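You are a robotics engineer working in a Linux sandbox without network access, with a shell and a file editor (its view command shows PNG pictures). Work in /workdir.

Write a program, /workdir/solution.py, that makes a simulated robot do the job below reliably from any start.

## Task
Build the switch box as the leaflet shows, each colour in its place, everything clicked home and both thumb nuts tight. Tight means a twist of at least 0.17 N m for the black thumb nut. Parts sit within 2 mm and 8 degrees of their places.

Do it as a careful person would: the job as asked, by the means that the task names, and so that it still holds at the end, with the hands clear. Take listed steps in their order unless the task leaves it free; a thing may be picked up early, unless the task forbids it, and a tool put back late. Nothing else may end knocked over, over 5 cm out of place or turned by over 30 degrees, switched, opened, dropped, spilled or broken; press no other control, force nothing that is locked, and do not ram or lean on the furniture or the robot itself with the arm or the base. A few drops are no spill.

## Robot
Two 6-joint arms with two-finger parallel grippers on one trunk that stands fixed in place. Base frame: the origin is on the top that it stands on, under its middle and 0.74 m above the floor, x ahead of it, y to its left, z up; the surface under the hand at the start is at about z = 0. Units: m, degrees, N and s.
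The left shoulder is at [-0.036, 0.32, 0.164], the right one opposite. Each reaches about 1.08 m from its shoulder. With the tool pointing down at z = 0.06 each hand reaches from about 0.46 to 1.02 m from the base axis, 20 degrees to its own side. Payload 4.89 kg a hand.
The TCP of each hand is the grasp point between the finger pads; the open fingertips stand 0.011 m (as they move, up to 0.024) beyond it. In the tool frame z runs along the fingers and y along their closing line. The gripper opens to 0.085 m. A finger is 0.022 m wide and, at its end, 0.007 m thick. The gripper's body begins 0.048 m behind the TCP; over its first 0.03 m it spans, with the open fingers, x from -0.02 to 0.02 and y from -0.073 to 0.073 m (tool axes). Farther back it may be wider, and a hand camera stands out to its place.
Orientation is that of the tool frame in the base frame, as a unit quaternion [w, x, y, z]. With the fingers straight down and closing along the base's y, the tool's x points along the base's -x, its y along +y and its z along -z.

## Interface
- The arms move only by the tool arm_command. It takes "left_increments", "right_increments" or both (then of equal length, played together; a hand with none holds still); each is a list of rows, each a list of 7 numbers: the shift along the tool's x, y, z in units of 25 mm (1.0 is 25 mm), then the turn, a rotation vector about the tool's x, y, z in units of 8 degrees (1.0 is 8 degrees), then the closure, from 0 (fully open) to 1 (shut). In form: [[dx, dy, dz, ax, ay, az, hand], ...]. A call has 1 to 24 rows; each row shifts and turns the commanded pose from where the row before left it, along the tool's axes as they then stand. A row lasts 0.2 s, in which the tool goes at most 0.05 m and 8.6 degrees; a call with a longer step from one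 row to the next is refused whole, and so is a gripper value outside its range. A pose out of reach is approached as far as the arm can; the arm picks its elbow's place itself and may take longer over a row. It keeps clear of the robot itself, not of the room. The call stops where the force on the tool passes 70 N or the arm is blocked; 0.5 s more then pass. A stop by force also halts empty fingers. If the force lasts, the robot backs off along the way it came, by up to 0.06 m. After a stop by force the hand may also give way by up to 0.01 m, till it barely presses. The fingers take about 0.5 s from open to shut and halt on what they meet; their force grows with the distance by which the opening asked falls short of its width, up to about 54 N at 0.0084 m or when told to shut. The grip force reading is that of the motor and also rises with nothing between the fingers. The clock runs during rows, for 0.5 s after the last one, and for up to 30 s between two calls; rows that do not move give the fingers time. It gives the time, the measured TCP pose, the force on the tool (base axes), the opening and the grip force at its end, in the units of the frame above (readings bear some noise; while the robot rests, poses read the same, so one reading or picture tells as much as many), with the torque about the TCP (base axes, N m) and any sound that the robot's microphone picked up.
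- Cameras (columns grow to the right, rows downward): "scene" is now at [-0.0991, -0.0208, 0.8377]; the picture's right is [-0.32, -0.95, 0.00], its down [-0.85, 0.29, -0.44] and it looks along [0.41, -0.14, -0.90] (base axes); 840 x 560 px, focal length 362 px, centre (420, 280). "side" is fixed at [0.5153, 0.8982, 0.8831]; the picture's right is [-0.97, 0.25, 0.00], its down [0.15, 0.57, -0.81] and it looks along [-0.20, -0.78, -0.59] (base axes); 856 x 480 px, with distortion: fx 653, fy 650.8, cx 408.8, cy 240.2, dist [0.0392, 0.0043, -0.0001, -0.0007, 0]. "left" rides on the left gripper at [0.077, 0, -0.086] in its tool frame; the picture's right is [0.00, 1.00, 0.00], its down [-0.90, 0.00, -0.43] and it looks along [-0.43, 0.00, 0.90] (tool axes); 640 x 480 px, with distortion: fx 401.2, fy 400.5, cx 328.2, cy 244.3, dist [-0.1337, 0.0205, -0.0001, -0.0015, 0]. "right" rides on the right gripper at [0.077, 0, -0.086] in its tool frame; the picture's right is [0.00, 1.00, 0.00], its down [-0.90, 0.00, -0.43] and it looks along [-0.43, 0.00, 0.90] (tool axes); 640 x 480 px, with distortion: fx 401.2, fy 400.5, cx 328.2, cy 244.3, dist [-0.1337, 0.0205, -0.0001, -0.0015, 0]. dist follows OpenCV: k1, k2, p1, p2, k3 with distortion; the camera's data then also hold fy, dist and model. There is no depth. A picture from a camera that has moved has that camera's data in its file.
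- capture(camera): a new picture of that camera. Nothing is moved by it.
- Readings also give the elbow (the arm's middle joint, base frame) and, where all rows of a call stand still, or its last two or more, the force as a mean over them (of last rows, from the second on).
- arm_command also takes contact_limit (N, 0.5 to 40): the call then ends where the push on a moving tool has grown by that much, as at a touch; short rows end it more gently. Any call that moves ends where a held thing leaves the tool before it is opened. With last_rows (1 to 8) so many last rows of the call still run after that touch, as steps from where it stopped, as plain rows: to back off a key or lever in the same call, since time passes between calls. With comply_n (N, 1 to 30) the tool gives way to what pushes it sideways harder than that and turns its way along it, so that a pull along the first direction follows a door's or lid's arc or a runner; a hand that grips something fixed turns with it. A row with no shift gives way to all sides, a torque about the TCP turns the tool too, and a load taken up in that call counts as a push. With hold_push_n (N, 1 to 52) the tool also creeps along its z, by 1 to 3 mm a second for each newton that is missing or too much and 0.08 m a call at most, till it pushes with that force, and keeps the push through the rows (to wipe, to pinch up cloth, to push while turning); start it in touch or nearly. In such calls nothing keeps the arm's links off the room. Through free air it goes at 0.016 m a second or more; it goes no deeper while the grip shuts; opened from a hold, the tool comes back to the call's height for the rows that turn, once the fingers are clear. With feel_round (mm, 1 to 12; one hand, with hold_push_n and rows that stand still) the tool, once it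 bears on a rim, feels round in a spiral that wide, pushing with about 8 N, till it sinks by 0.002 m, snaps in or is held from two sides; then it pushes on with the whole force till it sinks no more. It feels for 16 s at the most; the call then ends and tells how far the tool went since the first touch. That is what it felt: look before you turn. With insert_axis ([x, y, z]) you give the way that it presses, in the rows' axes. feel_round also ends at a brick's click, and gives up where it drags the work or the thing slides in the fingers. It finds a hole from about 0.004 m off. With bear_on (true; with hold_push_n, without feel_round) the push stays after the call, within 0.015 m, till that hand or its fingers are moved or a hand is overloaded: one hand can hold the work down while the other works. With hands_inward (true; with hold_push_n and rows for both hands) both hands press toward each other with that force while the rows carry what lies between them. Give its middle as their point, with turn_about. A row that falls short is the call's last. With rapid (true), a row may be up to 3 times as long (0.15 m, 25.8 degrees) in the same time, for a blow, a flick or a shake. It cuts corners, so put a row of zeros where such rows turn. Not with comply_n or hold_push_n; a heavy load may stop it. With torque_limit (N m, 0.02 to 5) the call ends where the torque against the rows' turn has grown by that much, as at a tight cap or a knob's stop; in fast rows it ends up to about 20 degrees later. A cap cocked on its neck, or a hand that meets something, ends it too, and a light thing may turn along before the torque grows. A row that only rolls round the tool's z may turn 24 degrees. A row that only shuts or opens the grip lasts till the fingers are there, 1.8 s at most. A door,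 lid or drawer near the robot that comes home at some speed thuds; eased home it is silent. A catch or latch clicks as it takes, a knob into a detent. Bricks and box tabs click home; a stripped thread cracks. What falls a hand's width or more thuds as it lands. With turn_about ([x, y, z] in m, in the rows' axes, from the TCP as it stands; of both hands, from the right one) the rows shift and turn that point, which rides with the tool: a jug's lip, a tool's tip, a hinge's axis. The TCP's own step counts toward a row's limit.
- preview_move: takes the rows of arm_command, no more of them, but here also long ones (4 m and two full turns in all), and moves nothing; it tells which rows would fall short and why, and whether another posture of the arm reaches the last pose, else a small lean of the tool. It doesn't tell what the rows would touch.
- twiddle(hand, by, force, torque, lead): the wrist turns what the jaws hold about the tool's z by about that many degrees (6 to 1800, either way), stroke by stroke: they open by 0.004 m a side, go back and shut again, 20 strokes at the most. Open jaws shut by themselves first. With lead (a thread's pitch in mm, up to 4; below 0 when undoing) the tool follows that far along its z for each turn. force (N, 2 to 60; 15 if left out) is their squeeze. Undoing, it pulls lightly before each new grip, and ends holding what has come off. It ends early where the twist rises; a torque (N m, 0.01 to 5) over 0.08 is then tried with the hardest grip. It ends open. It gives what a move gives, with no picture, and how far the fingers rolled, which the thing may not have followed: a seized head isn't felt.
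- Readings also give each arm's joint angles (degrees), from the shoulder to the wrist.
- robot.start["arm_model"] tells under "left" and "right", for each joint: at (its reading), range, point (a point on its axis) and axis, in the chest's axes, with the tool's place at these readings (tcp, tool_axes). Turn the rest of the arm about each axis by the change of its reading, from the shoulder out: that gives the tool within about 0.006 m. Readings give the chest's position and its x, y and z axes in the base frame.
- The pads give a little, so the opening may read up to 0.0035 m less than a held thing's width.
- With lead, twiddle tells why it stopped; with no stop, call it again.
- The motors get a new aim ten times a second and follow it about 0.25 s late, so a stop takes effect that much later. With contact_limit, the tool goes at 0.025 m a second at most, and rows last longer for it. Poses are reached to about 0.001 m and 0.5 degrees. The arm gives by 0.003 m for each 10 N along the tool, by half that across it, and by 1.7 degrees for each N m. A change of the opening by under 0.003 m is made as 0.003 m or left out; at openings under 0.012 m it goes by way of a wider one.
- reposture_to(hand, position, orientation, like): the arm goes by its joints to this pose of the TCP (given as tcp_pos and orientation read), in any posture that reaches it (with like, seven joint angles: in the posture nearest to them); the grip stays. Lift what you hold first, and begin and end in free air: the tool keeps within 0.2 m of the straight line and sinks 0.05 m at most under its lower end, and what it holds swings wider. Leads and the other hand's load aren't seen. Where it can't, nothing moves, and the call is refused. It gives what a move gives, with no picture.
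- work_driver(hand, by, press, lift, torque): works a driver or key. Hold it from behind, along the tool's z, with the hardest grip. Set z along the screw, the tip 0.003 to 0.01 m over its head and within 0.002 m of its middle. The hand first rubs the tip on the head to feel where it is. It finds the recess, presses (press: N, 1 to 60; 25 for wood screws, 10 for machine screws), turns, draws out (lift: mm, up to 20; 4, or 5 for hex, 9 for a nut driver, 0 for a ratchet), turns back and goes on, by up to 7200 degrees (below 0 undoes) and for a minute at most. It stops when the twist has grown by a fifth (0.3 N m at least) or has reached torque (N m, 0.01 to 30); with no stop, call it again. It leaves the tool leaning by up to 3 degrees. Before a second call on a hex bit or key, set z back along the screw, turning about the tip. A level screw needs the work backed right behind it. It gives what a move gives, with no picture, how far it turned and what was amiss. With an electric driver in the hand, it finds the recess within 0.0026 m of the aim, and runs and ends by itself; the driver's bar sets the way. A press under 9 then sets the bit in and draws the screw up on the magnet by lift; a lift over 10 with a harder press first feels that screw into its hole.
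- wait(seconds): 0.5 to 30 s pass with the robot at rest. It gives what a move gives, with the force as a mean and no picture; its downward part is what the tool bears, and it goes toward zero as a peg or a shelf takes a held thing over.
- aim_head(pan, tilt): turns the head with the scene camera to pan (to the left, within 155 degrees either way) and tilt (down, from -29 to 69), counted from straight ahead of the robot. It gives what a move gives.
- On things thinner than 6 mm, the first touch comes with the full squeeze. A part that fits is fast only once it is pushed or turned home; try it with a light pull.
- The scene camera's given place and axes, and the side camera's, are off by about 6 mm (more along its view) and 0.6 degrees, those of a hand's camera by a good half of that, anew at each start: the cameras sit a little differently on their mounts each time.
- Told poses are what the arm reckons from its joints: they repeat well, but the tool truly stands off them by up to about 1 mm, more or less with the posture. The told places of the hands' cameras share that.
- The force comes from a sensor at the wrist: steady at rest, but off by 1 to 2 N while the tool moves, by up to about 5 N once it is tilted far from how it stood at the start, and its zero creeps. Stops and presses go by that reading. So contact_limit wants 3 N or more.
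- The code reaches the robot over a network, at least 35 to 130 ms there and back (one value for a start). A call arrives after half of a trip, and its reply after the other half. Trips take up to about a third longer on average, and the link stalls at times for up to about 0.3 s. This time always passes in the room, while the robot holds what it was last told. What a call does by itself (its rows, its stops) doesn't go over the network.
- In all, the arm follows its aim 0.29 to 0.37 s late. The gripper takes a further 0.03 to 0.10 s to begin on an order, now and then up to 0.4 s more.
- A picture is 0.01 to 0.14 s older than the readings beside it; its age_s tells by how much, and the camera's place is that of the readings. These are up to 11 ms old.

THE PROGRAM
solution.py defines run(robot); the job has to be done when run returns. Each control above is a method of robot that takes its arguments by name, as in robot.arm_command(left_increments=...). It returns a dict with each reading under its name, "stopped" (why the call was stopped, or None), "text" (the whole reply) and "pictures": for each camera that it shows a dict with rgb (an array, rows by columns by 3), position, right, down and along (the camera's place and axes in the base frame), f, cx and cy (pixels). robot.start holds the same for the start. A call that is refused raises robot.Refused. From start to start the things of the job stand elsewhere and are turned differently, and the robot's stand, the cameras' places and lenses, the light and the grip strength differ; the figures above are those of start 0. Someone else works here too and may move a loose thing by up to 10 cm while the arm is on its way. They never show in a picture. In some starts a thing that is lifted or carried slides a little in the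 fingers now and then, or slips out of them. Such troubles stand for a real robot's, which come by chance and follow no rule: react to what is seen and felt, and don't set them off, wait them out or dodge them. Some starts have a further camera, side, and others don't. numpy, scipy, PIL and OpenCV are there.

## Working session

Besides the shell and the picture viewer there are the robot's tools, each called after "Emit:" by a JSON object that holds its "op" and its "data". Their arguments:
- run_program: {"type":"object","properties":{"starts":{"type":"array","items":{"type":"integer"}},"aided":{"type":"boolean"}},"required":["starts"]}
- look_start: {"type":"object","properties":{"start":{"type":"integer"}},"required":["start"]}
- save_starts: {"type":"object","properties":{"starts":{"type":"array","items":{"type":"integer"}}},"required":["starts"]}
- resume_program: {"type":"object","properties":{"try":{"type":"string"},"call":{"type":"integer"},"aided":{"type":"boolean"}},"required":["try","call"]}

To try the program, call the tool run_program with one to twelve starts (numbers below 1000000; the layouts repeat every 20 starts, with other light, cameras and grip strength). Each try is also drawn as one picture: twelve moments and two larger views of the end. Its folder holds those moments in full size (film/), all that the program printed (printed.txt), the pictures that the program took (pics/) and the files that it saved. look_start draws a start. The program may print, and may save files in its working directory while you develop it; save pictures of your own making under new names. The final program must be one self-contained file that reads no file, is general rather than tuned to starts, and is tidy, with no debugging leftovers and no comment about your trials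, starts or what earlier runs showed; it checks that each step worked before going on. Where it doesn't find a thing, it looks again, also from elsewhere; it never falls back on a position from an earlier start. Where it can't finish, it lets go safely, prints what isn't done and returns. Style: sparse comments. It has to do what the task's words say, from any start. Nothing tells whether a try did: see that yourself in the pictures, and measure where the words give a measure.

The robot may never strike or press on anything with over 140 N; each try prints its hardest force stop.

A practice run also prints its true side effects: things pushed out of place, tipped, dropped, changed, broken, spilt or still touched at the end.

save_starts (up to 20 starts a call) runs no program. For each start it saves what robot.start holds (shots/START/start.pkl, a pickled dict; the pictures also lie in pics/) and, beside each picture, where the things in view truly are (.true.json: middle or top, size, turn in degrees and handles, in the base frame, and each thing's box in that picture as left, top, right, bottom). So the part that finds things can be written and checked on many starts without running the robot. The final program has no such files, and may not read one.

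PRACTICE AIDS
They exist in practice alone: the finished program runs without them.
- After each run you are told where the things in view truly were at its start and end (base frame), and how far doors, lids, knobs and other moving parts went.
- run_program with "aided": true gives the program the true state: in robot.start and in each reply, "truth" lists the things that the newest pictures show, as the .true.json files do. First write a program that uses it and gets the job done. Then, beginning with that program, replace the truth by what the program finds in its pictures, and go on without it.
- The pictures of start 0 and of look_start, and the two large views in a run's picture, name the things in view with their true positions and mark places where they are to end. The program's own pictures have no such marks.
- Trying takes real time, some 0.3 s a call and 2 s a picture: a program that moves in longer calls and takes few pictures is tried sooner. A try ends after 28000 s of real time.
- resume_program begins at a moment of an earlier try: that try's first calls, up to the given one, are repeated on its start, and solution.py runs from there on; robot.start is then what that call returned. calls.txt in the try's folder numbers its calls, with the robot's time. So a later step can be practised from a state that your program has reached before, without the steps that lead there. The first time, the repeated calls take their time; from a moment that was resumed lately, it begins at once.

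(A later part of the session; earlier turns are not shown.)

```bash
        for need in needs:
            for q in [q for q, gap in zip(spots, gaps) if gap > need][:3]:
                if corners := self.route(hand, q, hand.body(), 20):
                    return self.drive(hand, corners)
        return False

    def travel(self, hand, T, opening=None, then=(), rest=0, together=False):
        """Go to T by a clear way; unless they work together, the other arm makes room, also for the poses that come then."""
        postures = hand.linkage.inverse(np.array([T, *then]))
        if not np.isfinite(postures).all():
            raise Trouble('out of reach')
        body, other = hand.body() if opening is None else hand.body() + gripper(opening), hand.other
        if not together and self.mutual_gap(hand, postures, body, other.joints, other.body()).min() < 0.005:
            self.step_aside(other, postures, body)
        for attempt in range(3):
            if corners := self.route(hand, postures[0], body, 60 if attempt or together else 4):
                hand.opening = hand.opening if opening is None else opening
                if self.drive(hand, corners, rest):
                    return
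            elif not together:
                self.step_aside(other, np.r_[strung([hand.joints, postures[0]], 8), postures], body, (0.05 + 0.07 * attempt, 0.01, -0.005))
        raise Trouble('no clear way')
E
python3 - <<'E'
s=open('/workdir/src/b_kin.py').read()
s=s.replace("MAST = (","BLANKET = TABLE.grown(0.025)\nMAST = (")
open('/workdir/src/b_kin.py','w').write(s)
E
cat > src/g_bench.py <<'E'


# ---------------------------------------------------------------- looking

SURVEY = {'left': [(0.42, 0.12), (0.47, 0.4), (0.22, 0.25), (0.15, 0.05), (0.33, -0.05), (0.14, -0.17), (0.3, -0.27)],
          'right': [(0.15, -0.62), (0.35, -0.6), (0.53, -0.42), (0.27, -0.45), (0.13, -0.27), (0.32, -0.22), (0.52, -0.17)]}
RING = np.array([turn(Z, a) @ X for a in range(0, 360, 30)] + [0 * X])


class Bench(Cell):
    """The things of the job and where they are."""

    def __init__(self, robot):
        super().__init__(robot)
        self.chassis, self.cover, self.tray = Thing('chassis', CHASSIS), Thing('cover', COVER, seat=(0, 0, PLATE)), Thing('tray', TRAY)
        self.chassis.placed = True
        self.parts = make_parts()
        self.things = [self.chassis, self.cover, self.tray, *self.parts]
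        self.mat = None

    @property
    def base(self):
        """What the next part goes onto."""
        return self.cover if self.cover.placed else self.chassis

    def set_base(self, T):
        box = T @ inv(self.base.seat)
        for thing in self.things:
            if thing.placed:
                thing.T = box @ thing.seat

    def home(self, thing):
        return self.chassis.T @ thing.seat

    def stands(self):
        return [t for t in (self.tray, self.chassis, self.cover) if t.T is not None and t.grip is None]

    def look(self, hand, points, distance, ways=None, costs=0.0, opening=None, then=(), beside=()):
        """A picture of the points from the handiest of many viewpoints, from above unless ways are given.

        Then are the poses that this hand takes next; beside those that the other one takes meanwhile.
        """
        if ways is None:
            ways = unit(Z + self.random.normal(size=(600, 3)) * self.random.uniform(0.02, 0.3, (600, 1)))
            costs = 4 * slant(ways, Z)
        sight = hand.mount[:3, :3] @ unit([0, -0.2, 1])
        R = axes(self.random.normal(size=ways.shape), -ways) @ axes(Y, sight).T
        eyes = points.mean(0) + distance * ways
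        T = frame(R, eyes - R @ hand.mount[:3, 3])
        q = hand.linkage.inverse(T)
        costs = costs + effort(q, hand.linkage.inverse(then[0]) if len(then) else hand.joints)
        order = np.argsort(costs)[:np.isfinite(costs).sum()]
        width = hand.width if opening is None else opening
        body, room, good = hand.body() + gripper(width), self.obstacles(), []
        for first in range(0, len(order), 60):
            some = order[first:first + 60]
            gap = self.free(hand, q[some], body, room)
            for pose in beside:
                gap = np.minimum(gap, self.mutual_gap(hand, q[some], body, hand.other.linkage.inverse(pose), hand.other.body()))
            good += list(some[gap > 0.003])
            if len(good) >= 25:
                break
        tall = room[room.c[:, 2] + room.reach()[:, 2] > points[:, 2].max() + 0.005]
        good = sorted(good[:25], key=lambda k: costs[k] + 300 * (hand.screens(q[k], width) + tall).hide(eyes[k], points).mean())
        for k in good[:3]:
            try:
                self.travel(hand, T[k], opening, then, 1, together=len(beside) > 0)
                return hand.picture()
            except Trouble:
                if hand.other.load is None and beside:
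                    raise
        return None

    def overlook(self, spot, distance=0.4):
        """A wide picture of a spot, by an empty hand if one gets there."""
        for hand in sorted(self.hands, key=lambda h: (h.load is not None, abs(norm(spot[:2] - h.linkage.base[:2]) - 0.5))):
            self.step_aside(hand.other, hand.joints[None], hand.body(), (0.15, 0.05))
            if view := self.look(hand, spot * [1, 1, 0] + 0.1 * RING, distance, opening=None if hand.load else 0.085):
                return view
        raise Trouble('no view')

    def survey(self):
        """Pictures of the whole bench."""
        views = []
        for hand in self.hands:
            clear = np.array([[10, 0, 100, 100, 90, 0], [60, 30, 70, 100, 90, 0]], float)
            if hand.other.joints[0] > -40:
                self.step_aside(hand.other, clear, hand.body(), (0.2, 0.1, 0.0))
            own = [self.look(hand, np.array([x, y, 0]) + 0.12 * RING, 0.42, opening=None if hand.load else opening)
                   for (x, y), opening in zip(SURVEY[hand.name], itertools.cycle((0.085, 0.05, 0.085, 0.02)))]
            own = [view for view in own if view]
            if hand.mat is None:
                hand.calibrate(own[:5])
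            for view in own:
                view.T, view.mat = view.tool @ hand.mount, hand.mat
            views += own
        return views

    def find_stands(self, views):
        installed = self.clutter(*[t for t in self.things if not t.placed or t is self.base or t is self.chassis])
        searches = [(self.chassis, 0.008, range(0, 180, 5), 0.7), (self.cover, DECK * MM, range(0, 180, 5), 0.7),
                    (self.tray, FOAM * MM, range(0, 180, 6), 0.3)]
        for thing, height, yaws, left in searches[self.cover.placed:]:
            if thing.grip is None:
                merit, T = find_large(thing.shape, views, height, yaws, high=(0.7, left), z=thing.placed * thing.seat[2, 3], clutter=installed)
                if merit > 0.3 and thing is self.base:
                    self.set_base(T)
                elif merit > 0.3:
                    thing.T = T

    def furnish(self, views):
        """Boxes for the wall, the leaflet and whatever else stands at the back; also where the mat is."""
        self.mat = Chart(views, (0, -0.8), (0.8, 0.7), 0.005, 0.0)
        merit, sheet = find_large(LEAFLET, views, 0, range(-12, 13, 3), (0.35, -0.5), pattern=Shape([('grey', block(0, 60, -210, 210, 0, 1))]))
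        if merit < 0.25:
            return
        points = self.mat.points
        clear = ndimage.binary_opening(self.mat.clear > 0.4, np.ones((3, 3)))
        wall = np.percentile((clear * points[..., 0]).max(0), 90) / MM
        known = (abs(apply(inv(sheet), points)[..., 1]) < 0.22) | (floor(self.stands(), points, 0.02) > 0)
        taken = ndimage.binary_opening(~clear & ~known, np.ones((9, 9))) & (points[..., 0] > 0.52)
        fronts = np.where(taken, points[..., 0], 1).min(0) / MM
        rows = [[fronts[k:k + 4].min() - 5, 1000, y - 5, y + 20, 0, 140] for k in range(0, len(fronts), 4) for y in [points[0, k, 1] / MM]]
        rows = [row for row in rows if row[0] < wall] + [[wall, 1000, -1500, 1500, 0, 1500], [400, 1000, 550, 1500, 0, 280],
                                                         [400, 1000, -1500, -800, 0, 280], [0, 400, 470, 1500, 0, 35]]
        slope = frame(turn(Y, np.degrees(np.arctan2(149, 257))))
        self.furniture = (Boxes.spans(rows) + Boxes.spans([-2, 120, -214, 214, 0, 300]).at(sheet @ slope)
                          + Boxes.spans([145, 300, -214, 214, 0, 260]).at(sheet))

    def spot_parts(self, parts, views, low, high, pitch, least=0.0, aloft=False):
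        """Search an area for these parts; each takes its best candidate that no better one has claimed."""
        stands = [t for t in self.stands() if aloft or t is self.tray]
        chart = Chart(views, low, high, pitch, lambda p: floor(stands, p, 0.004) + 0.01)
        cells = np.moveaxis((chart.points[..., :2] - self.mat.low) / self.mat.pitch, -1, 0)
        where = ndimage.map_coordinates(cv2.blur(self.mat.clear, (13, 13)), cells, order=0) > 0.3
        where |= floor(self.stands(), chart.points, 0.01) > 0
        where &= floor([t for t in self.stands() if t not in stands], chart.points, 0.002) == 0
        found, by_shape = [], {}
        for part in parts:
            if part.shape not in by_shape:
                count = 8 if part.kind in ('nut', 'relay', 'meter') else 5
                by_shape[part.shape] = candidates(part, views, chart, stands, where, count, least)
            found += [(merit, T, part) for merit, T in by_shape[part.shape]]
        taken, spotted = self.clutter(*parts, self.tray), {}
        for merit, T, part in sorted(found, key=lambda f: -f[0]):
            boxes = part.shape.boxes.at(T)
            if part not in spotted and boxes.gaps(taken).min() > -0.0035:
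                spotted[part] = merit, T
                taken += boxes
        return spotted

    def take_stock(self, thorough=False):
        """Look over the whole bench and find all that is still loose."""
        views = self.survey()
        self.find_stands(views)
        if self.chassis.T is None or self.cover.T is None:
            raise Trouble('the chassis or the cover is not in sight')
        if self.mat is None:
            self.furnish(views)
        loose = [part for part in self.parts if not part.placed and part.grip is None]
        spotted = self.spot_parts(loose, views, (0, -0.72), (0.68, 0.46), 0.002, 0.0 if thorough else 0.9, thorough)
        for part in loose:
            merit, T = spotted.get(part, (0, None))
            part.T = T if merit > 0.12 else None

    def locate(self, thing, views, reach, least=0.3):
        """Find a thing within reach of where it was; tells whether it is there."""
        low, high = thing.centre[:2] - reach, thing.centre[:2] + reach
        if thing is self.cover:
            merit, T = find_large(COVER, views, DECK * MM, range(0, 180, 5), low - 0.15, high + 0.15)
        else:
            merit, T = self.spot_parts([thing], views, low, high, 0.001 if reach < 0.06 else 0.0015, aloft=True).get(thing, (0, None))
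            again = refine(views, thing.shape, thing.T, LOOSE)
            merit, T = max((merit, T), (0.9 * again[0], again[1]), key=lambda f: f[0])
        if merit > least:
            thing.T = T
        return merit > least

    def search(self, thing):
        """Look for a thing that is not where it was, first from above that place and then everywhere."""
        if thing.T is not None:
            view = self.overlook(thing.centre)
            if self.tray.T is not None and norm(thing.centre - self.tray.centre) < 0.15:
                merit, T = find_large(TRAY, [view], FOAM * MM, range(0, 180, 6), self.tray.centre[:2] - 0.25, self.tray.centre[:2] + 0.25)
                self.tray.T = T if merit > 0.5 else self.tray.T
            if self.locate(thing, [view], 0.16):
                return
        self.take_stock(thorough=True)
        if thing.T is None:
            raise Trouble('it is not in sight')

    def register(self, view, spread=(2, 2, 1.5, 0.3, 0.3, 1)):
        """The pose of the base as this picture has it, and the share of its edges met."""
        screens = view.screens + self.clutter(self.chassis, self.base, *[p for p in self.parts[:5] if self.cover.placed])
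        screens = sum((hand.body().at(hand.pose)[len(gripper(0)):] for hand in self.hands), screens)
        wide = int(2 + spread[0] / norm(view.eye - self.base.centre))
        return fit([(view, self.base.shape, np.eye(4), screens)], self.base.T, spread, wide)

    def track(self, view):
        """Keep up with the box, which slides a little under each push and may have been moved."""
        T, share = self.register(view, (6, 6, 1, 0.3, 0.3, 3))
        if share < 0.45:
            views = [view, self.overlook(self.base.centre)]
            self.find_stands(views)
            raise Trouble('the box is not where it was')
        self.set_base(T)
E
cat > src/h_grasp.py <<'E'


# ---------------------------------------------------------------- choosing grips

# For setting each kind in: the closing line, the width there, the height of the fingertips on the thing, how far
# above its seat it meets the rim and how far above it the fingers have to let go (mm).
Fit = collections.namedtuple('Fit', 'across width tips entry stop')
FITS = {'fuse': Fit(X, 4.9, 6.8, 6.4, 0), 'relay': Fit(Y, 15, 12.5, 7.3, 0), 'cover': Fit(Y, 56, 36, 13.2, 0),
        'nut': Fit(Y, 24.7, 7, 10.8, 4), 'meter': Fit(Y, 28.9, -4, 19, 5), 'rocker': Fit(Y, 20.9, -4, 14, 5),
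        'lamp': Fit(Y, 10.7, 3.2, 17.1, 0)}
Pick = collections.namedtuple('Pick', 'hand grip width opening')


def spins(thing, step=90):
    """The turns that leave a thing as it is."""
    return [frame(turn(Z, a)) for a in (range(0, 360, step) if thing.round else [0])]


def final_grips(thing, step=90):
    """Poses of a thing in the tool frame from which it can be set in."""
    way = FITS[thing.kind]
    tools = [frame(axes(k * way.across, -Z), (way.tips * MM + tip(way.width * MM)) * Z) for k in ((1,) if thing.round else (1, -1))]
    return [inv(spin @ tool) for spin in spins(thing, step) for tool in tools]


def squared(thing, T, line):
    """The same pose of a round thing, with its y axis as near to the line as can be."""
    return frame(axes(line + 1e-6 * T[:3, 1], T[:3, 2]), T[:3, 3]) if thing.round else T


def pinch(thing, R, tips):
    """Width and bearing area for pads with axes R whose ends lie at tips, all in the thing's frame."""
    k = int(abs(R[1, 1]) > abs(R[0, 1]))
    boxes = thing.shape.boxes
    boxes = boxes[boxes.h.min(1) > 0.0006]
    pitch, low, high = thing.shape.radius / 40, thing.shape.points.min(0), thing.shape.points.max(0)
    u, z = np.meshgrid(np.arange(low[1 - k], high[1 - k], pitch), np.arange(low[2], high[2], pitch))
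    u, z = u.reshape(-1, 1), z.reshape(-1, 1)
    half = np.sqrt(np.maximum(boxes.h[:, k] ** 2 - thing.round * u ** 2, 0))
    thick = 2 * (half * (abs(u - boxes.c[:, 1 - k]) < boxes.h[:, 1 - k]) * (abs(z - boxes.c[:, 2]) < boxes.h[:, 2])).max(1)
    points = (u * np.eye(3)[1 - k] + z * Z)[thick > 0] @ R
    thick, tips = thick[thick > 0], tips @ R
    inside = np.minimum(0.011 - abs(points[:, 0] - tips[:, :1]), tips[:, 2:] - points[:, 2])
    width = (thick * (inside > -0.001)).max(1)
    return width.round(4), ((inside > 0.0003) & (thick > width[:, None] - 0.0003)).sum(1) * pitch ** 2


def room_between(thing, grips, width, final):
    """Room between the hands while one takes the thing from the other, for each grip of the giver."""
    span = FITS[thing.kind].width * MM
    taker = (gripper(span) + gripper(span + 0.01)).at([backed(inv(final), by) for by in (0, 0.03, 0.06)])
    return (gripper(width) + gripper(width + 0.01)).room(inv(grips), taker, 0.003)


class Planner(Bench):
    """Which hand takes a thing, how, and where the hands meet."""

    def reachable(self, hand, T, body, room):
        """Whether the arm can come to T along the tool's axis, whatever the other arm has to do for it."""
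        q = hand.linkage.inverse(np.array([T, backed(T, 0.05)]))
        parked = np.array([-70, -35, 108, 73, 90, 0.0])
        return bool(np.isfinite(q).all() and self.arm_gap(hand, q, body, room).min() > -0.004
                    and self.mutual_gap(hand, q, body, parked, gripper(0.05)).min() > -0.01)

    def seat_pose(self, hand, thing, grip):
        """The tool pose that brings a thing in this grip home, or None."""
        way, room = FITS[thing.kind], self.obstacles(thing)
        body = gripper(way.width * MM) + gripper(way.width * MM + 0.004)
        T = self.home(thing) @ np.array(spins(thing, 30 if thing.kind == 'nut' else 90)) @ inv(grip)
        gaps = body.room(moved(T, (way.stop + 1) * MM * Z), room, 0.003)
        q = hand.linkage.inverse(T)
        costs = effort(q, hand.joints) + (thing.kind == 'nut') * 2 * abs(q[:, 5]) - 1e5 * gaps
        for k in np.argsort(costs)[:np.isfinite(costs).sum()]:
            if gaps[k] > -0.001 and all(self.reachable(hand, moved(T[k], up * Z), body, room) for up in (0, 0.04)):
                return T[k]
        return None

    def suits(self, hand, thing):
        """Whether the thing can be set in as this hand holds it."""
        way, tool = FITS[thing.kind], inv(thing.grip)
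        ends = apply(tool, [(k * 0.011, 0, tip(way.width * MM)) for k in (-1, 1)]) / MM
        return (slant(tool[:3, 2], -Z) < 15 and abs(hand.width / MM - way.width) < 3.6 and abs(tool[:3, 1] @ way.across) > 0.98
                and -5 < ends[:, 2].min() - way.tips < 3.5 and self.seat_pose(hand, thing, thing.grip) is not None)

    def choose(self, thing, grips, widths, scores, hands):
        """Of these grips those that a hand can take where the thing lies, the best first."""
        room = self.obstacles(thing)
        solid, T = room.widened(0.001) + TABLE, thing.T @ inv(grips)
        options = []
        for width in set(widths):
            which = np.flatnonzero(widths == width)
            for spare, bonus in ((0.025 if width > 0.05 else 0.011, 0), (0.005, -0.5)):
                body = gripper(width) + gripper(min(width + spare, 0.085))
                gaps = np.minimum(body.room(T[which], solid, 0.001), body.room(backed(T[which], 0.02), solid, 0.001))
                near = body.room(T[which], room, 0.006)
                for hand in hands:
                    q = hand.linkage.inverse(T[which])
                    costs = effort(q, hand.joints) / 400 + 3 * np.maximum(0.35 - norm(T[which, :2, 3] - hand.linkage.base[:2]), 0)
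                    options += [(scores[k] + bonus + 30 * n - cost, Pick(hand, grips[k], width, min(width + spare, 0.085)))
                                for k, gap, n, cost in zip(which, gaps, near, costs) if gap > 0.0002 and np.isfinite(cost)]
                which = which[gaps <= 0.0002]
                if not len(which):
                    break
        failed = collections.Counter()
        for _, pick in sorted(options, key=lambda option: -option[0]):
            key = pick.hand, pick.grip[:3, :3].round(2).tobytes()
            if failed[key] < 3 and self.reachable(pick.hand, thing.T @ inv(pick.grip), gripper(pick.opening), room):
                yield pick
            failed[key] += 1

    def side_grips(self, thing, tilt):
        """Grips from above for a thing as it lies, tilted so far about the closing line; with their widths and areas."""
        T = thing.T
        up, lowest = T[2, :3], apply(T, thing.shape.points)[:, 2].min()
        out = []
        for line, lean in itertools.product((X, Y), {tilt, -tilt}):
            if abs(line @ up) < 0.6:
                R = turn(line, lean) @ axes(cross(up, line), line)[:, [1, 2, 0]]
                R = R if R[:, 2] @ up < 0 else R * [-1, 1, -1]
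                offsets = np.arange(-1, 1, 0.04) * (thing.shape.radius + 0.006)
                tips = thing.shape.middle + offsets[:, None] * R[:, 0]
                spare = apply(T, tips)[:, 2] - lowest - 0.0004 - abs(up @ R) @ (0.011, 0.0075 + thing.shape.size @ line / 2, 0)
                backs = np.array([0, 1, 2.5, 5, 8, 12, 16]) * MM * max(1, thing.shape.radius / 0.04)
                tips = (tips + (spare / -(up @ R[:, 2]) - backs[:, None])[..., None] * R[:, 2]).reshape(-1, 3)
                width, area = pinch(thing, R, tips)
                good = (area > 7e-6) & (width < 0.07)
                tools = frame(R, tips[good] - tip(width[good])[:, None] * R[:, 2])
                out += [(inv(tools @ frame(turn(Z, roll))), width[good], area[good]) for roll in (0, 180)]
        return [np.concatenate(column) for column in zip(*out)] if out else (np.zeros((0, 4, 4)), np.zeros(0), np.zeros(0))

    def plan(self, thing, hands):
        """A pick that leads to the seat at once, else by way of the other hand, else any firm one."""
        if thing.round:
            thing.T = squared(thing, thing.T, cross(Z, thing.T[:3, 2]))
        finals = np.array(final_grips(thing, 15))
        if thing.T[2, 2] > 0.75:
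            level = -abs((thing.T @ inv(finals))[:, 2, 1])
            for pick in self.choose(thing, finals, np.full(len(finals), FITS[thing.kind].width * MM), level, hands):
                if self.seat_pose(pick.hand, thing, pick.grip) is not None:
                    return pick
        tilts = (0, 15, 30, 45)
        for tilt in tilts[:4 * (thing is not self.cover)]:
            grips, widths, areas = self.side_grips(thing, tilt)
            gaps = np.full(len(grips), -1.0)
            for width, final in itertools.product(set(widths), final_grips(thing)):
                gaps[widths == width] = np.maximum(gaps[widths == width], room_between(thing, grips[widths == width], width, final))
            good = gaps > 0.0012
            for pick in itertools.islice(self.choose(thing, grips[good], widths[good], (np.log(areas) + 150 * gaps)[good], hands), 9):
                if self.meeting(pick.hand, thing, pick.grip, pick.width):
                    return pick
        for tilt in tilts:
            grips, widths, areas = self.side_grips(thing, tilt)
            centred = abs(grips[:, 0] @ [*thing.shape.middle, 1])
            for pick in self.choose(thing, grips, widths, np.log(areas) - 30 * centred, hands):
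                return pick
        return None

    def meeting(self, giver, thing, grip, width, least=0.0011):
        """Where the other hand can take over: the giver's pose and the taker's grip, or None."""
        taker, room = giver.other, self.obstacles(thing)
        held, empty = gripper(width + 0.01), gripper(FITS[thing.kind].width * MM + 0.012)
        options = []
        for final in final_grips(thing):
            gap = room_between(thing, grip[None], width, final)[0]
            if gap > least and self.seat_pose(taker, thing, final) is not None:
                relative = grip @ inv(final)
                toward = -giver.linkage.side * Y + self.random.normal(size=(1500, 3)) * [0.5, 0, 0.2]
                R = axes(self.random.normal(size=toward.shape), toward) @ axes(X + 0.37 * Y, Z - relative[:3, 2] + 1e-3 * Y).T
                places = self.random.uniform((0.18, -0.25, 0.09), (0.42, 0.25, 0.24), toward.shape)
                T = frame(R, places - R @ grip[:3, 3])
                mine, theirs, back = giver.linkage.inverse(T), taker.linkage.inverse(T @ relative), taker.linkage.inverse(backed(T @ relative, 0.06))
                costs = (effort(mine, giver.joints) + effort(back, taker.joints) + 0 * theirs[:, 0] + 1000 * places[:, 2] - 3e4 * gap
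                         + 200 * np.maximum(T[:, 2, 2], (T @ relative)[:, 2, 2]) + 150 * over(self.chassis, places, 0.04))
                options += [(costs[k], T[k], final, mine[k], np.array([theirs[k], back[k]])) for k in np.flatnonzero(np.isfinite(costs))]
        for _, T, final, mine, theirs in sorted(options, key=lambda option: option[0])[:60]:
            if (self.mutual_gap(taker, theirs, empty, mine, held, False).min() > 0 and self.free(giver, mine[None], held, room)[0] > 0
                    and self.free(taker, theirs, empty, room).min() > 0):
                return T, final
        return None

    def resting_place(self, hand, thing):
        """A tool pose that stands the held thing on a clear spot of the mat, in one of its steady stances if that can be."""
        room, body = self.obstacles(), gripper(min(hand.width + 0.012, 0.085))
        spots = self.mat.points[ndimage.binary_erosion(self.mat.clear > 0.4, np.ones((9, 9)))]
        spots = spots[self.random.integers(len(spots), size=400)]
        spare = room.distance(spots) - thing.shape.radius
        costs = norm(spots - (0.3, 0, 0)) - 3 * np.minimum(spare, 0.05)
        ups = [stance[2] for stance, _, _ in thing.stances] or [Z]
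        if thing.round:
            ups += [turn(Z, a) @ up for up in ups for a in (90, 180, 270)]
        overhead = -thing.grip[2, :3]
        ups = [up for up in ups if slant(up, overhead) < 55] + [unit(thing.T[2, :3])]
        for up, k, yaw in itertools.product(ups, np.argsort(costs)[:12], range(0, 360, 60)):
            T = thing.resting(turn(Z, yaw) @ axes(X + 0.37 * Y + 0.2 * Z, up).T, *spots[k, :2], 0) @ inv(thing.grip)
            sunk = -min(body.room(T, TABLE)[0], 0)
            T = moved(T, sunk * Z)
            if sunk < 0.004 and hand.body().room(T, room)[0] > 0.008 and self.reachable(hand, T, body, room):
                return T
        raise Trouble('no room to put it down')
E
sed -i 's/^import functools/import collections\nimport functools/' src/a_core.py
cat > src/i_job.py <<'E'


# ---------------------------------------------------------------- the job

PECKS = [(0, 0), (0, 0), (0.45, 0), (-0.45, 0), (0, 0.45), (0, -0.45), (0.45, 0.45), (-0.45, -0.45), (0.45, -0.45), (-0.45, 0.45),
         (0.95, 0), (-0.95, 0), (0, 0.95), (0, -0.95)]
HELD = (2.5, 0.5, 2.5, 3, 6, 2)


class Assembler(Planner):
    """The steps of the leaflet."""

    def holder(self, thing):
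        return next((hand for hand in self.hands if hand.load is thing), None)

    def gauge(self, hand, views, parents=None, slack=0.4, spread=HELD):
        """Measure how the load sits in the hand; the parents give the tool's pose for each view."""
        thing = hand.load
        parents = parents or [hand.pose] * len(views)
        sights = [(view, thing.shape, parent, view.screens + self.clutter()) for view, parent in zip(views, parents)]
        results = [fit(sights, thing.grip, np.multiply(spread, k), wide, np.array(slack)) for k, wide in ((0.4, 0), (1, 14), (2, 30))]
        merit, grip = max(((share * resemblance(sights, T) * bias, T) for (T, share), bias in zip(results, (1, 0.97, 0.85))), key=lambda f: f[0])
        if merit > 0.15:
            thing.grip = squared(thing, grip, Y)
        return merit

    def pick_up(self, thing):
        """Look closely, look again from just above, and lift the thing."""
        if thing.T is None:
            self.search(thing)
        pick = self.plan(thing, self.hands)
        for _ in range(4):
            if pick is None:
                raise Trouble('no way to grip it')
            hand, T = pick.hand, thing.T @ inv(pick.grip)
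            near = 0.2 + 0.8 * thing.shape.radius
            view = self.look(hand, thing.centre + thing.shape.radius * RING, near, opening=0.085, then=[backed(T, 0.045), T])
            if not (view and (self.locate(thing, [view], 0.03) or self.locate(thing, [view], 0.13))):
                self.search(thing)
                pick = self.plan(thing, self.hands)
                continue
            if thing.kind == 'meter' and reads_upright([view], thing.T) < 0:
                thing.T = thing.T @ frame(turn(Z, 180))
            pick = self.plan(thing, [hand]) or self.plan(thing, self.hands)
            if pick is None or pick.hand is not hand:
                continue
            T = thing.T @ inv(pick.grip)
            self.travel(hand, backed(T, 0.045), pick.opening, [T], 1)
            if self.confirm(thing, view, hand.picture()):
                pick = self.adjusted(thing, pick)
                if pick:
                    return self.grasp(thing, pick)
            pick = self.plan(thing, self.hands)
        raise Trouble('it could not be sighted')

    def confirm(self, thing, first, last):
        """Check that a thing has stayed where it was, and fit it to both pictures."""
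        clutter = self.clutter(thing, self.tray)
        merit, T = refine([last], thing.shape, thing.T, FIXED if thing is self.cover else LEVEL, clutter)
        if merit < 0.2 or norm(apply(T, thing.shape.middle) - thing.centre) > 0.004:
            return False
        steady = refine([first, last], thing.shape, thing.T, (1.5, 1.5, 1, 1, 1, 3), clutter, 0.5)
        loose = refine([first, last], thing.shape, thing.T, LOOSE, clutter, 0.5)
        lowest = apply(thing.T, thing.shape.points)[:, 2].min()
        thing.T = loose[1] if loose[0] > 1.1 * steady[0] else steady[1]
        thing.seen = [first, last]
        if thing.kind == 'meter' and reads_upright([first, last], thing.T) < 0:
            thing.T = thing.T @ frame(turn(Z, 180))
            return False
        return abs(apply(thing.T, thing.shape.points)[:, 2].min() - lowest) < 0.006

    def adjusted(self, thing, pick):
        """The same pick after a small change of the thing's pose, drawn back as far as the floor asks."""
        if thing.round:
            thing.T = squared(thing, thing.T, (pick.hand.pose @ pick.grip)[:3, 1])
        solid = self.obstacles(thing) + TABLE
        for back in (0, 0.0003, 0.0006, 0.001, 0.0015):
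            T = backed(thing.T @ inv(pick.grip), back)
            if (gripper(pick.width) + gripper(pick.opening)).room(T, solid)[0] > 0.0001:
                return pick._replace(grip=inv(T) @ thing.T)
        return None

    def grasp(self, thing, pick):
        hand, T = pick.hand, thing.T @ inv(pick.grip)
        hand.settle(backed(T, 0.03))
        hand.line(backed(T, 0.006), 0.005, contact_limit=5)
        hand.settle(T, step=0.002, contact_limit=4)
        if norm(hand.pose[:3, 3] - T[:3, 3]) < 0.003 and abs(hand.grip(0) - pick.width + 0.001) < 0.003:
            hand.take(thing, thing.T)
            thing.grip = squared(thing, thing.grip, Y)
            hand.rise(0.012, 0.004)
            hand.rise(0.04)
            return hand
        hand.grip(pick.opening)
        hand.line(backed(hand.aim, 0.05))
        raise Trouble('the grip missed')

    def hand_over(self, giver, thing):
        """Pass the thing to the other hand in the grip that it is set in with; tells whether that can be done."""
        taker, width = giver.other, FITS[thing.kind].width * MM
        found = self.meeting(giver, thing, thing.grip, giver.width, 0.0)
        if not found:
            return False
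        T, final = found
        self.travel(giver, T)
        self.travel(taker, backed(T @ thing.grip @ inv(final), 0.05), width + 0.012, rest=1, together=True)
        self.gauge(giver, [giver.picture(), taker.picture()], slack=[0.5, 2.5])
        seen = giver.pose @ thing.grip
        T = seen @ inv(final)
        if thing.round:
            T = squared(thing, seen, (taker.pose @ final)[:3, 1]) @ inv(final)
        back = np.clip(0.001 - room_between(thing, thing.grip[None], giver.width, inv(T) @ seen)[0], 0, 1)
        if back > 0.0025 or angle(T[:3, :3], taker.pose[:3, :3]) > 25:
            return False
        T = backed(T, back)
        taker.settle(backed(T, 0.02))
        taker.settle(T, step=0.003, contact_limit=4)
        if norm(taker.pose[:3, 3] - T[:3, 3]) > 0.0025 or abs(taker.grip(0) - width + 0.001) > 0.003:
            taker.grip(width + 0.012)
            taker.line(backed(taker.aim, 0.05))
            raise Trouble('the other hand missed it')
        taker.take(thing, seen)
        thing.grip = squared(thing, thing.grip, Y)
        giver.grip(giver.width + 0.012)
        taker.line(backed(taker.aim, 0.06), 0.02)
        return True

    def put_down(self, hand):
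        T = self.resting_place(hand, hand.load)
        self.travel(hand, moved(T, 0.045 * Z), then=[T])
        hand.line(moved(T, 0.01 * Z))
        hand.line(moved(T, -0.001 * Z), 0.002, contact_limit=3)
        self.let_go(hand, 0.012, 0.05)

    def let_go(self, hand, wider, back):
        hand.leave()
        hand.grip(min(hand.width + wider, 0.085))
        hand.line(backed(hand.aim, back))

    def fetch(self, thing):
        """Get the thing into a hand that can set it in; returns that hand."""
        for _ in range(6):
            hand = self.holder(thing) or self.pick_up(thing)
            self.gauge(hand, [hand.picture()])
            if self.suits(hand, thing):
                return hand
            if not self.hand_over(hand, thing):
                self.put_down(hand)
        raise Trouble('no grip for setting it in')

    def seat_or_trouble(self, hand, thing):
        T = self.seat_pose(hand, thing, thing.grip) if self.suits(hand, thing) else None
        if T is None:
            raise Trouble('it sits badly in the hand')
        return T

    def sight_in(self, hand, thing, T):
        """Measure the held thing against the box with both cameras; returns the tool pose that brings it home."""
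        own = hand.picture()
        points = np.r_[apply(hand.pose @ thing.grip, thing.shape.boxes.corners().reshape(-1, 3)), self.home(thing)[:3, 3] + 0.01 * RING]
        ways = unit(unit(self.random.normal(size=(1500, 3)) * [1, 1, 0]) + self.random.uniform(0.4, 1.3, (1500, 1)) * Z)
        costs = 2 * abs(slant(ways, unit(own.eye - points.mean(0))) - 85)
        side = self.look(hand.other, points, 0.19 + 0.6 * thing.shape.radius, ways, costs, 0.085, beside=[hand.aim, T, moved(T, 0.06 * Z)])
        views = [hand.picture(), side] if side else [own]
        bases = [self.register(view) for view in views]
        if bases[0][1] < 0.4:
            self.track(views[0])
            raise Trouble('the box is not clear to see')
        views, bases = zip(*[(view, base) for view, (base, share) in zip(views, bases) if share > 0.4])
        self.set_base(bases[0])
        self.gauge(hand, views, [base @ inv(bases[0]) @ hand.pose for base in bases], 0.2)
        return self.seat_or_trouble(hand, thing)

    def left_to_go(self, hand, T):
        return (hand.pose[2, 3] - T[2, 3]) / MM

    def enter(self, hand, thing, T):
        """Lower the thing into its opening, trying close by if it stands on the rim; tells whether it went in."""
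        way = FITS[thing.kind]
        hand.settle(moved(T, (way.entry + 7) * MM * Z), step=0.01, contact_limit=5)
        hand.settle(moved(T, (way.entry + 4) * MM * Z), contact_limit=5)
        for dx, dy in PECKS:
            hand.settle(moved(T, self.chassis.T[:3, :3] @ (dx, dy, way.entry + 1.5) * MM))
            hand.rise(-5.5 * MM, 0.001, contact_limit=3.5)
            if self.left_to_go(hand, T) < way.entry - 1.2:
                return True
            hand.settle(moved(hand.pose, 3 * MM * Z))
        return False

    def bear_down(self, hand, most, lowest):
        """Push in small steps until something snaps, the force is that high or the tool is that low."""
        snaps, zero = self.snaps, hand.force[2] if abs(hand.force[2]) < 4 else 0.0
        for _ in range(16):
            force, way = hand.force[2] - zero, hand.pose[2, 3] - lowest
            if self.snaps > snaps or force > most or way < 0.0002:
                break
            hand.rise(-min(0.004, way + 0.0002) if force < 5 or way < 0.0002 else -min(0.004, (most + 2 - force) / 3000), 0.0015)
        hand.line(moved(hand.aim, max(hand.pose[2, 3] - hand.aim[2, 3], 0) * Z))
        return self.snaps > snaps

    def press(self, hand, thing, T):
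        """Press a thing that stands in its opening home with the fingertips; returns how far above home it stays."""
        opening, top = {'fuse': (0, 12.2), 'relay': (0, 24.7), 'meter': (21, 2), 'rocker': (16.4, 2), 'lamp': (0, 11.5)}[thing.kind]
        home = self.home(thing)
        above = (thing.T[2, 3] - home[2, 3]) + 0.003
        T = frame(axes(T[:3, 1], -Z), (home[0, 3], home[1, 3], home[2, 3] + top * MM + tip(opening * MM)))
        hand.rise(T[2, 3] + above + (thing.shape.points[:, 2].max() - top * MM) * 0 - hand.pose[2, 3])
        hand.grip(opening * MM)
        hand.settle(moved(T, above * Z))
        snapped = self.bear_down(hand, 52, T[2, 3] - 0.002)
        return snapped, self.left_to_go(hand, T)

    def set_in(self, thing):
        hand, way = self.fetch(thing), FITS[thing.kind]
        high = moved(T := self.seat_or_trouble(hand, thing), (STUD * MM + 0.012 - apply(self.home(thing), thing.shape.points)[:, 2].min()) * Z)
        self.travel(hand, high, then=[T], rest=1)
        self.track(view := hand.picture())
        self.gauge(hand, [view])
        T = self.seat_or_trouble(hand, thing)
        if angle(T[:3, :3], hand.pose[:3, :3]) > 10 or norm((T - high)[:2, 3]) > 0.003:
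            self.travel(hand, moved(T, (high - T)[2, 3] * Z), then=[T])
        for _ in range(2):
            hover = max(way.entry * MM, -thing.shape.points[:, 2].min()) + 0.009 + 0.012 * (thing is self.cover)
            hand.line(moved(T, hover * Z), 0.005, 1, contact_limit=6)
            T = self.sight_in(hand, thing, T)
            if self.enter(hand, thing, T):
                break
        else:
            hand.rise(0.05)
            raise Trouble('it does not go in')
        if thing.kind in ('cover', 'nut'):
            hand.rise((way.stop - 1 - self.left_to_go(hand, T)) * MM, 0.002, contact_limit=8)
            done = self.left_to_go(hand, T) < 1.5 + 1.2 * way.stop
        else:
            done = self.bear_down(hand, 32, T[2, 3] + (way.stop or -1.5) * MM)
        hand.leave()
        hand.grip(hand.width + (0.0045 if thing.kind == 'fuse' else 0.008))
        if thing.kind == 'nut':
            self.screw_down(hand, thing)
        elif not done and thing is not self.cover:
            snapped, left = self.press(hand, thing, T)
            done = snapped or left < 0.7
        hand.settle(moved(hand.pose, 0.055 * Z), rest=1)
        if not done:
            raise Trouble('it is not home')
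        thing.placed, thing.T = True, self.home(thing)

    def screw_down(self, hand, nut):
        pass

    def build(self):
        for hand in self.hands:
            x, y, z = hand.aim[:3, 3]
            hand.rise(max(0.33 - z, 0))
            hand.line(moved(hand.aim, min(0.52 - x, 0) * X))
        self.take_stock()
        for thing in [*self.parts[:5], self.cover, *self.parts[5:]]:
            for attempt in range(6):
                try:
                    self.set_in(thing)
                    break
                except Trouble as trouble:
                    print(f'{thing.name}: {trouble}')


def run(robot):
    Assembler(robot).build()
E
dev/build.sh
```

```text
1737 solution.py
```

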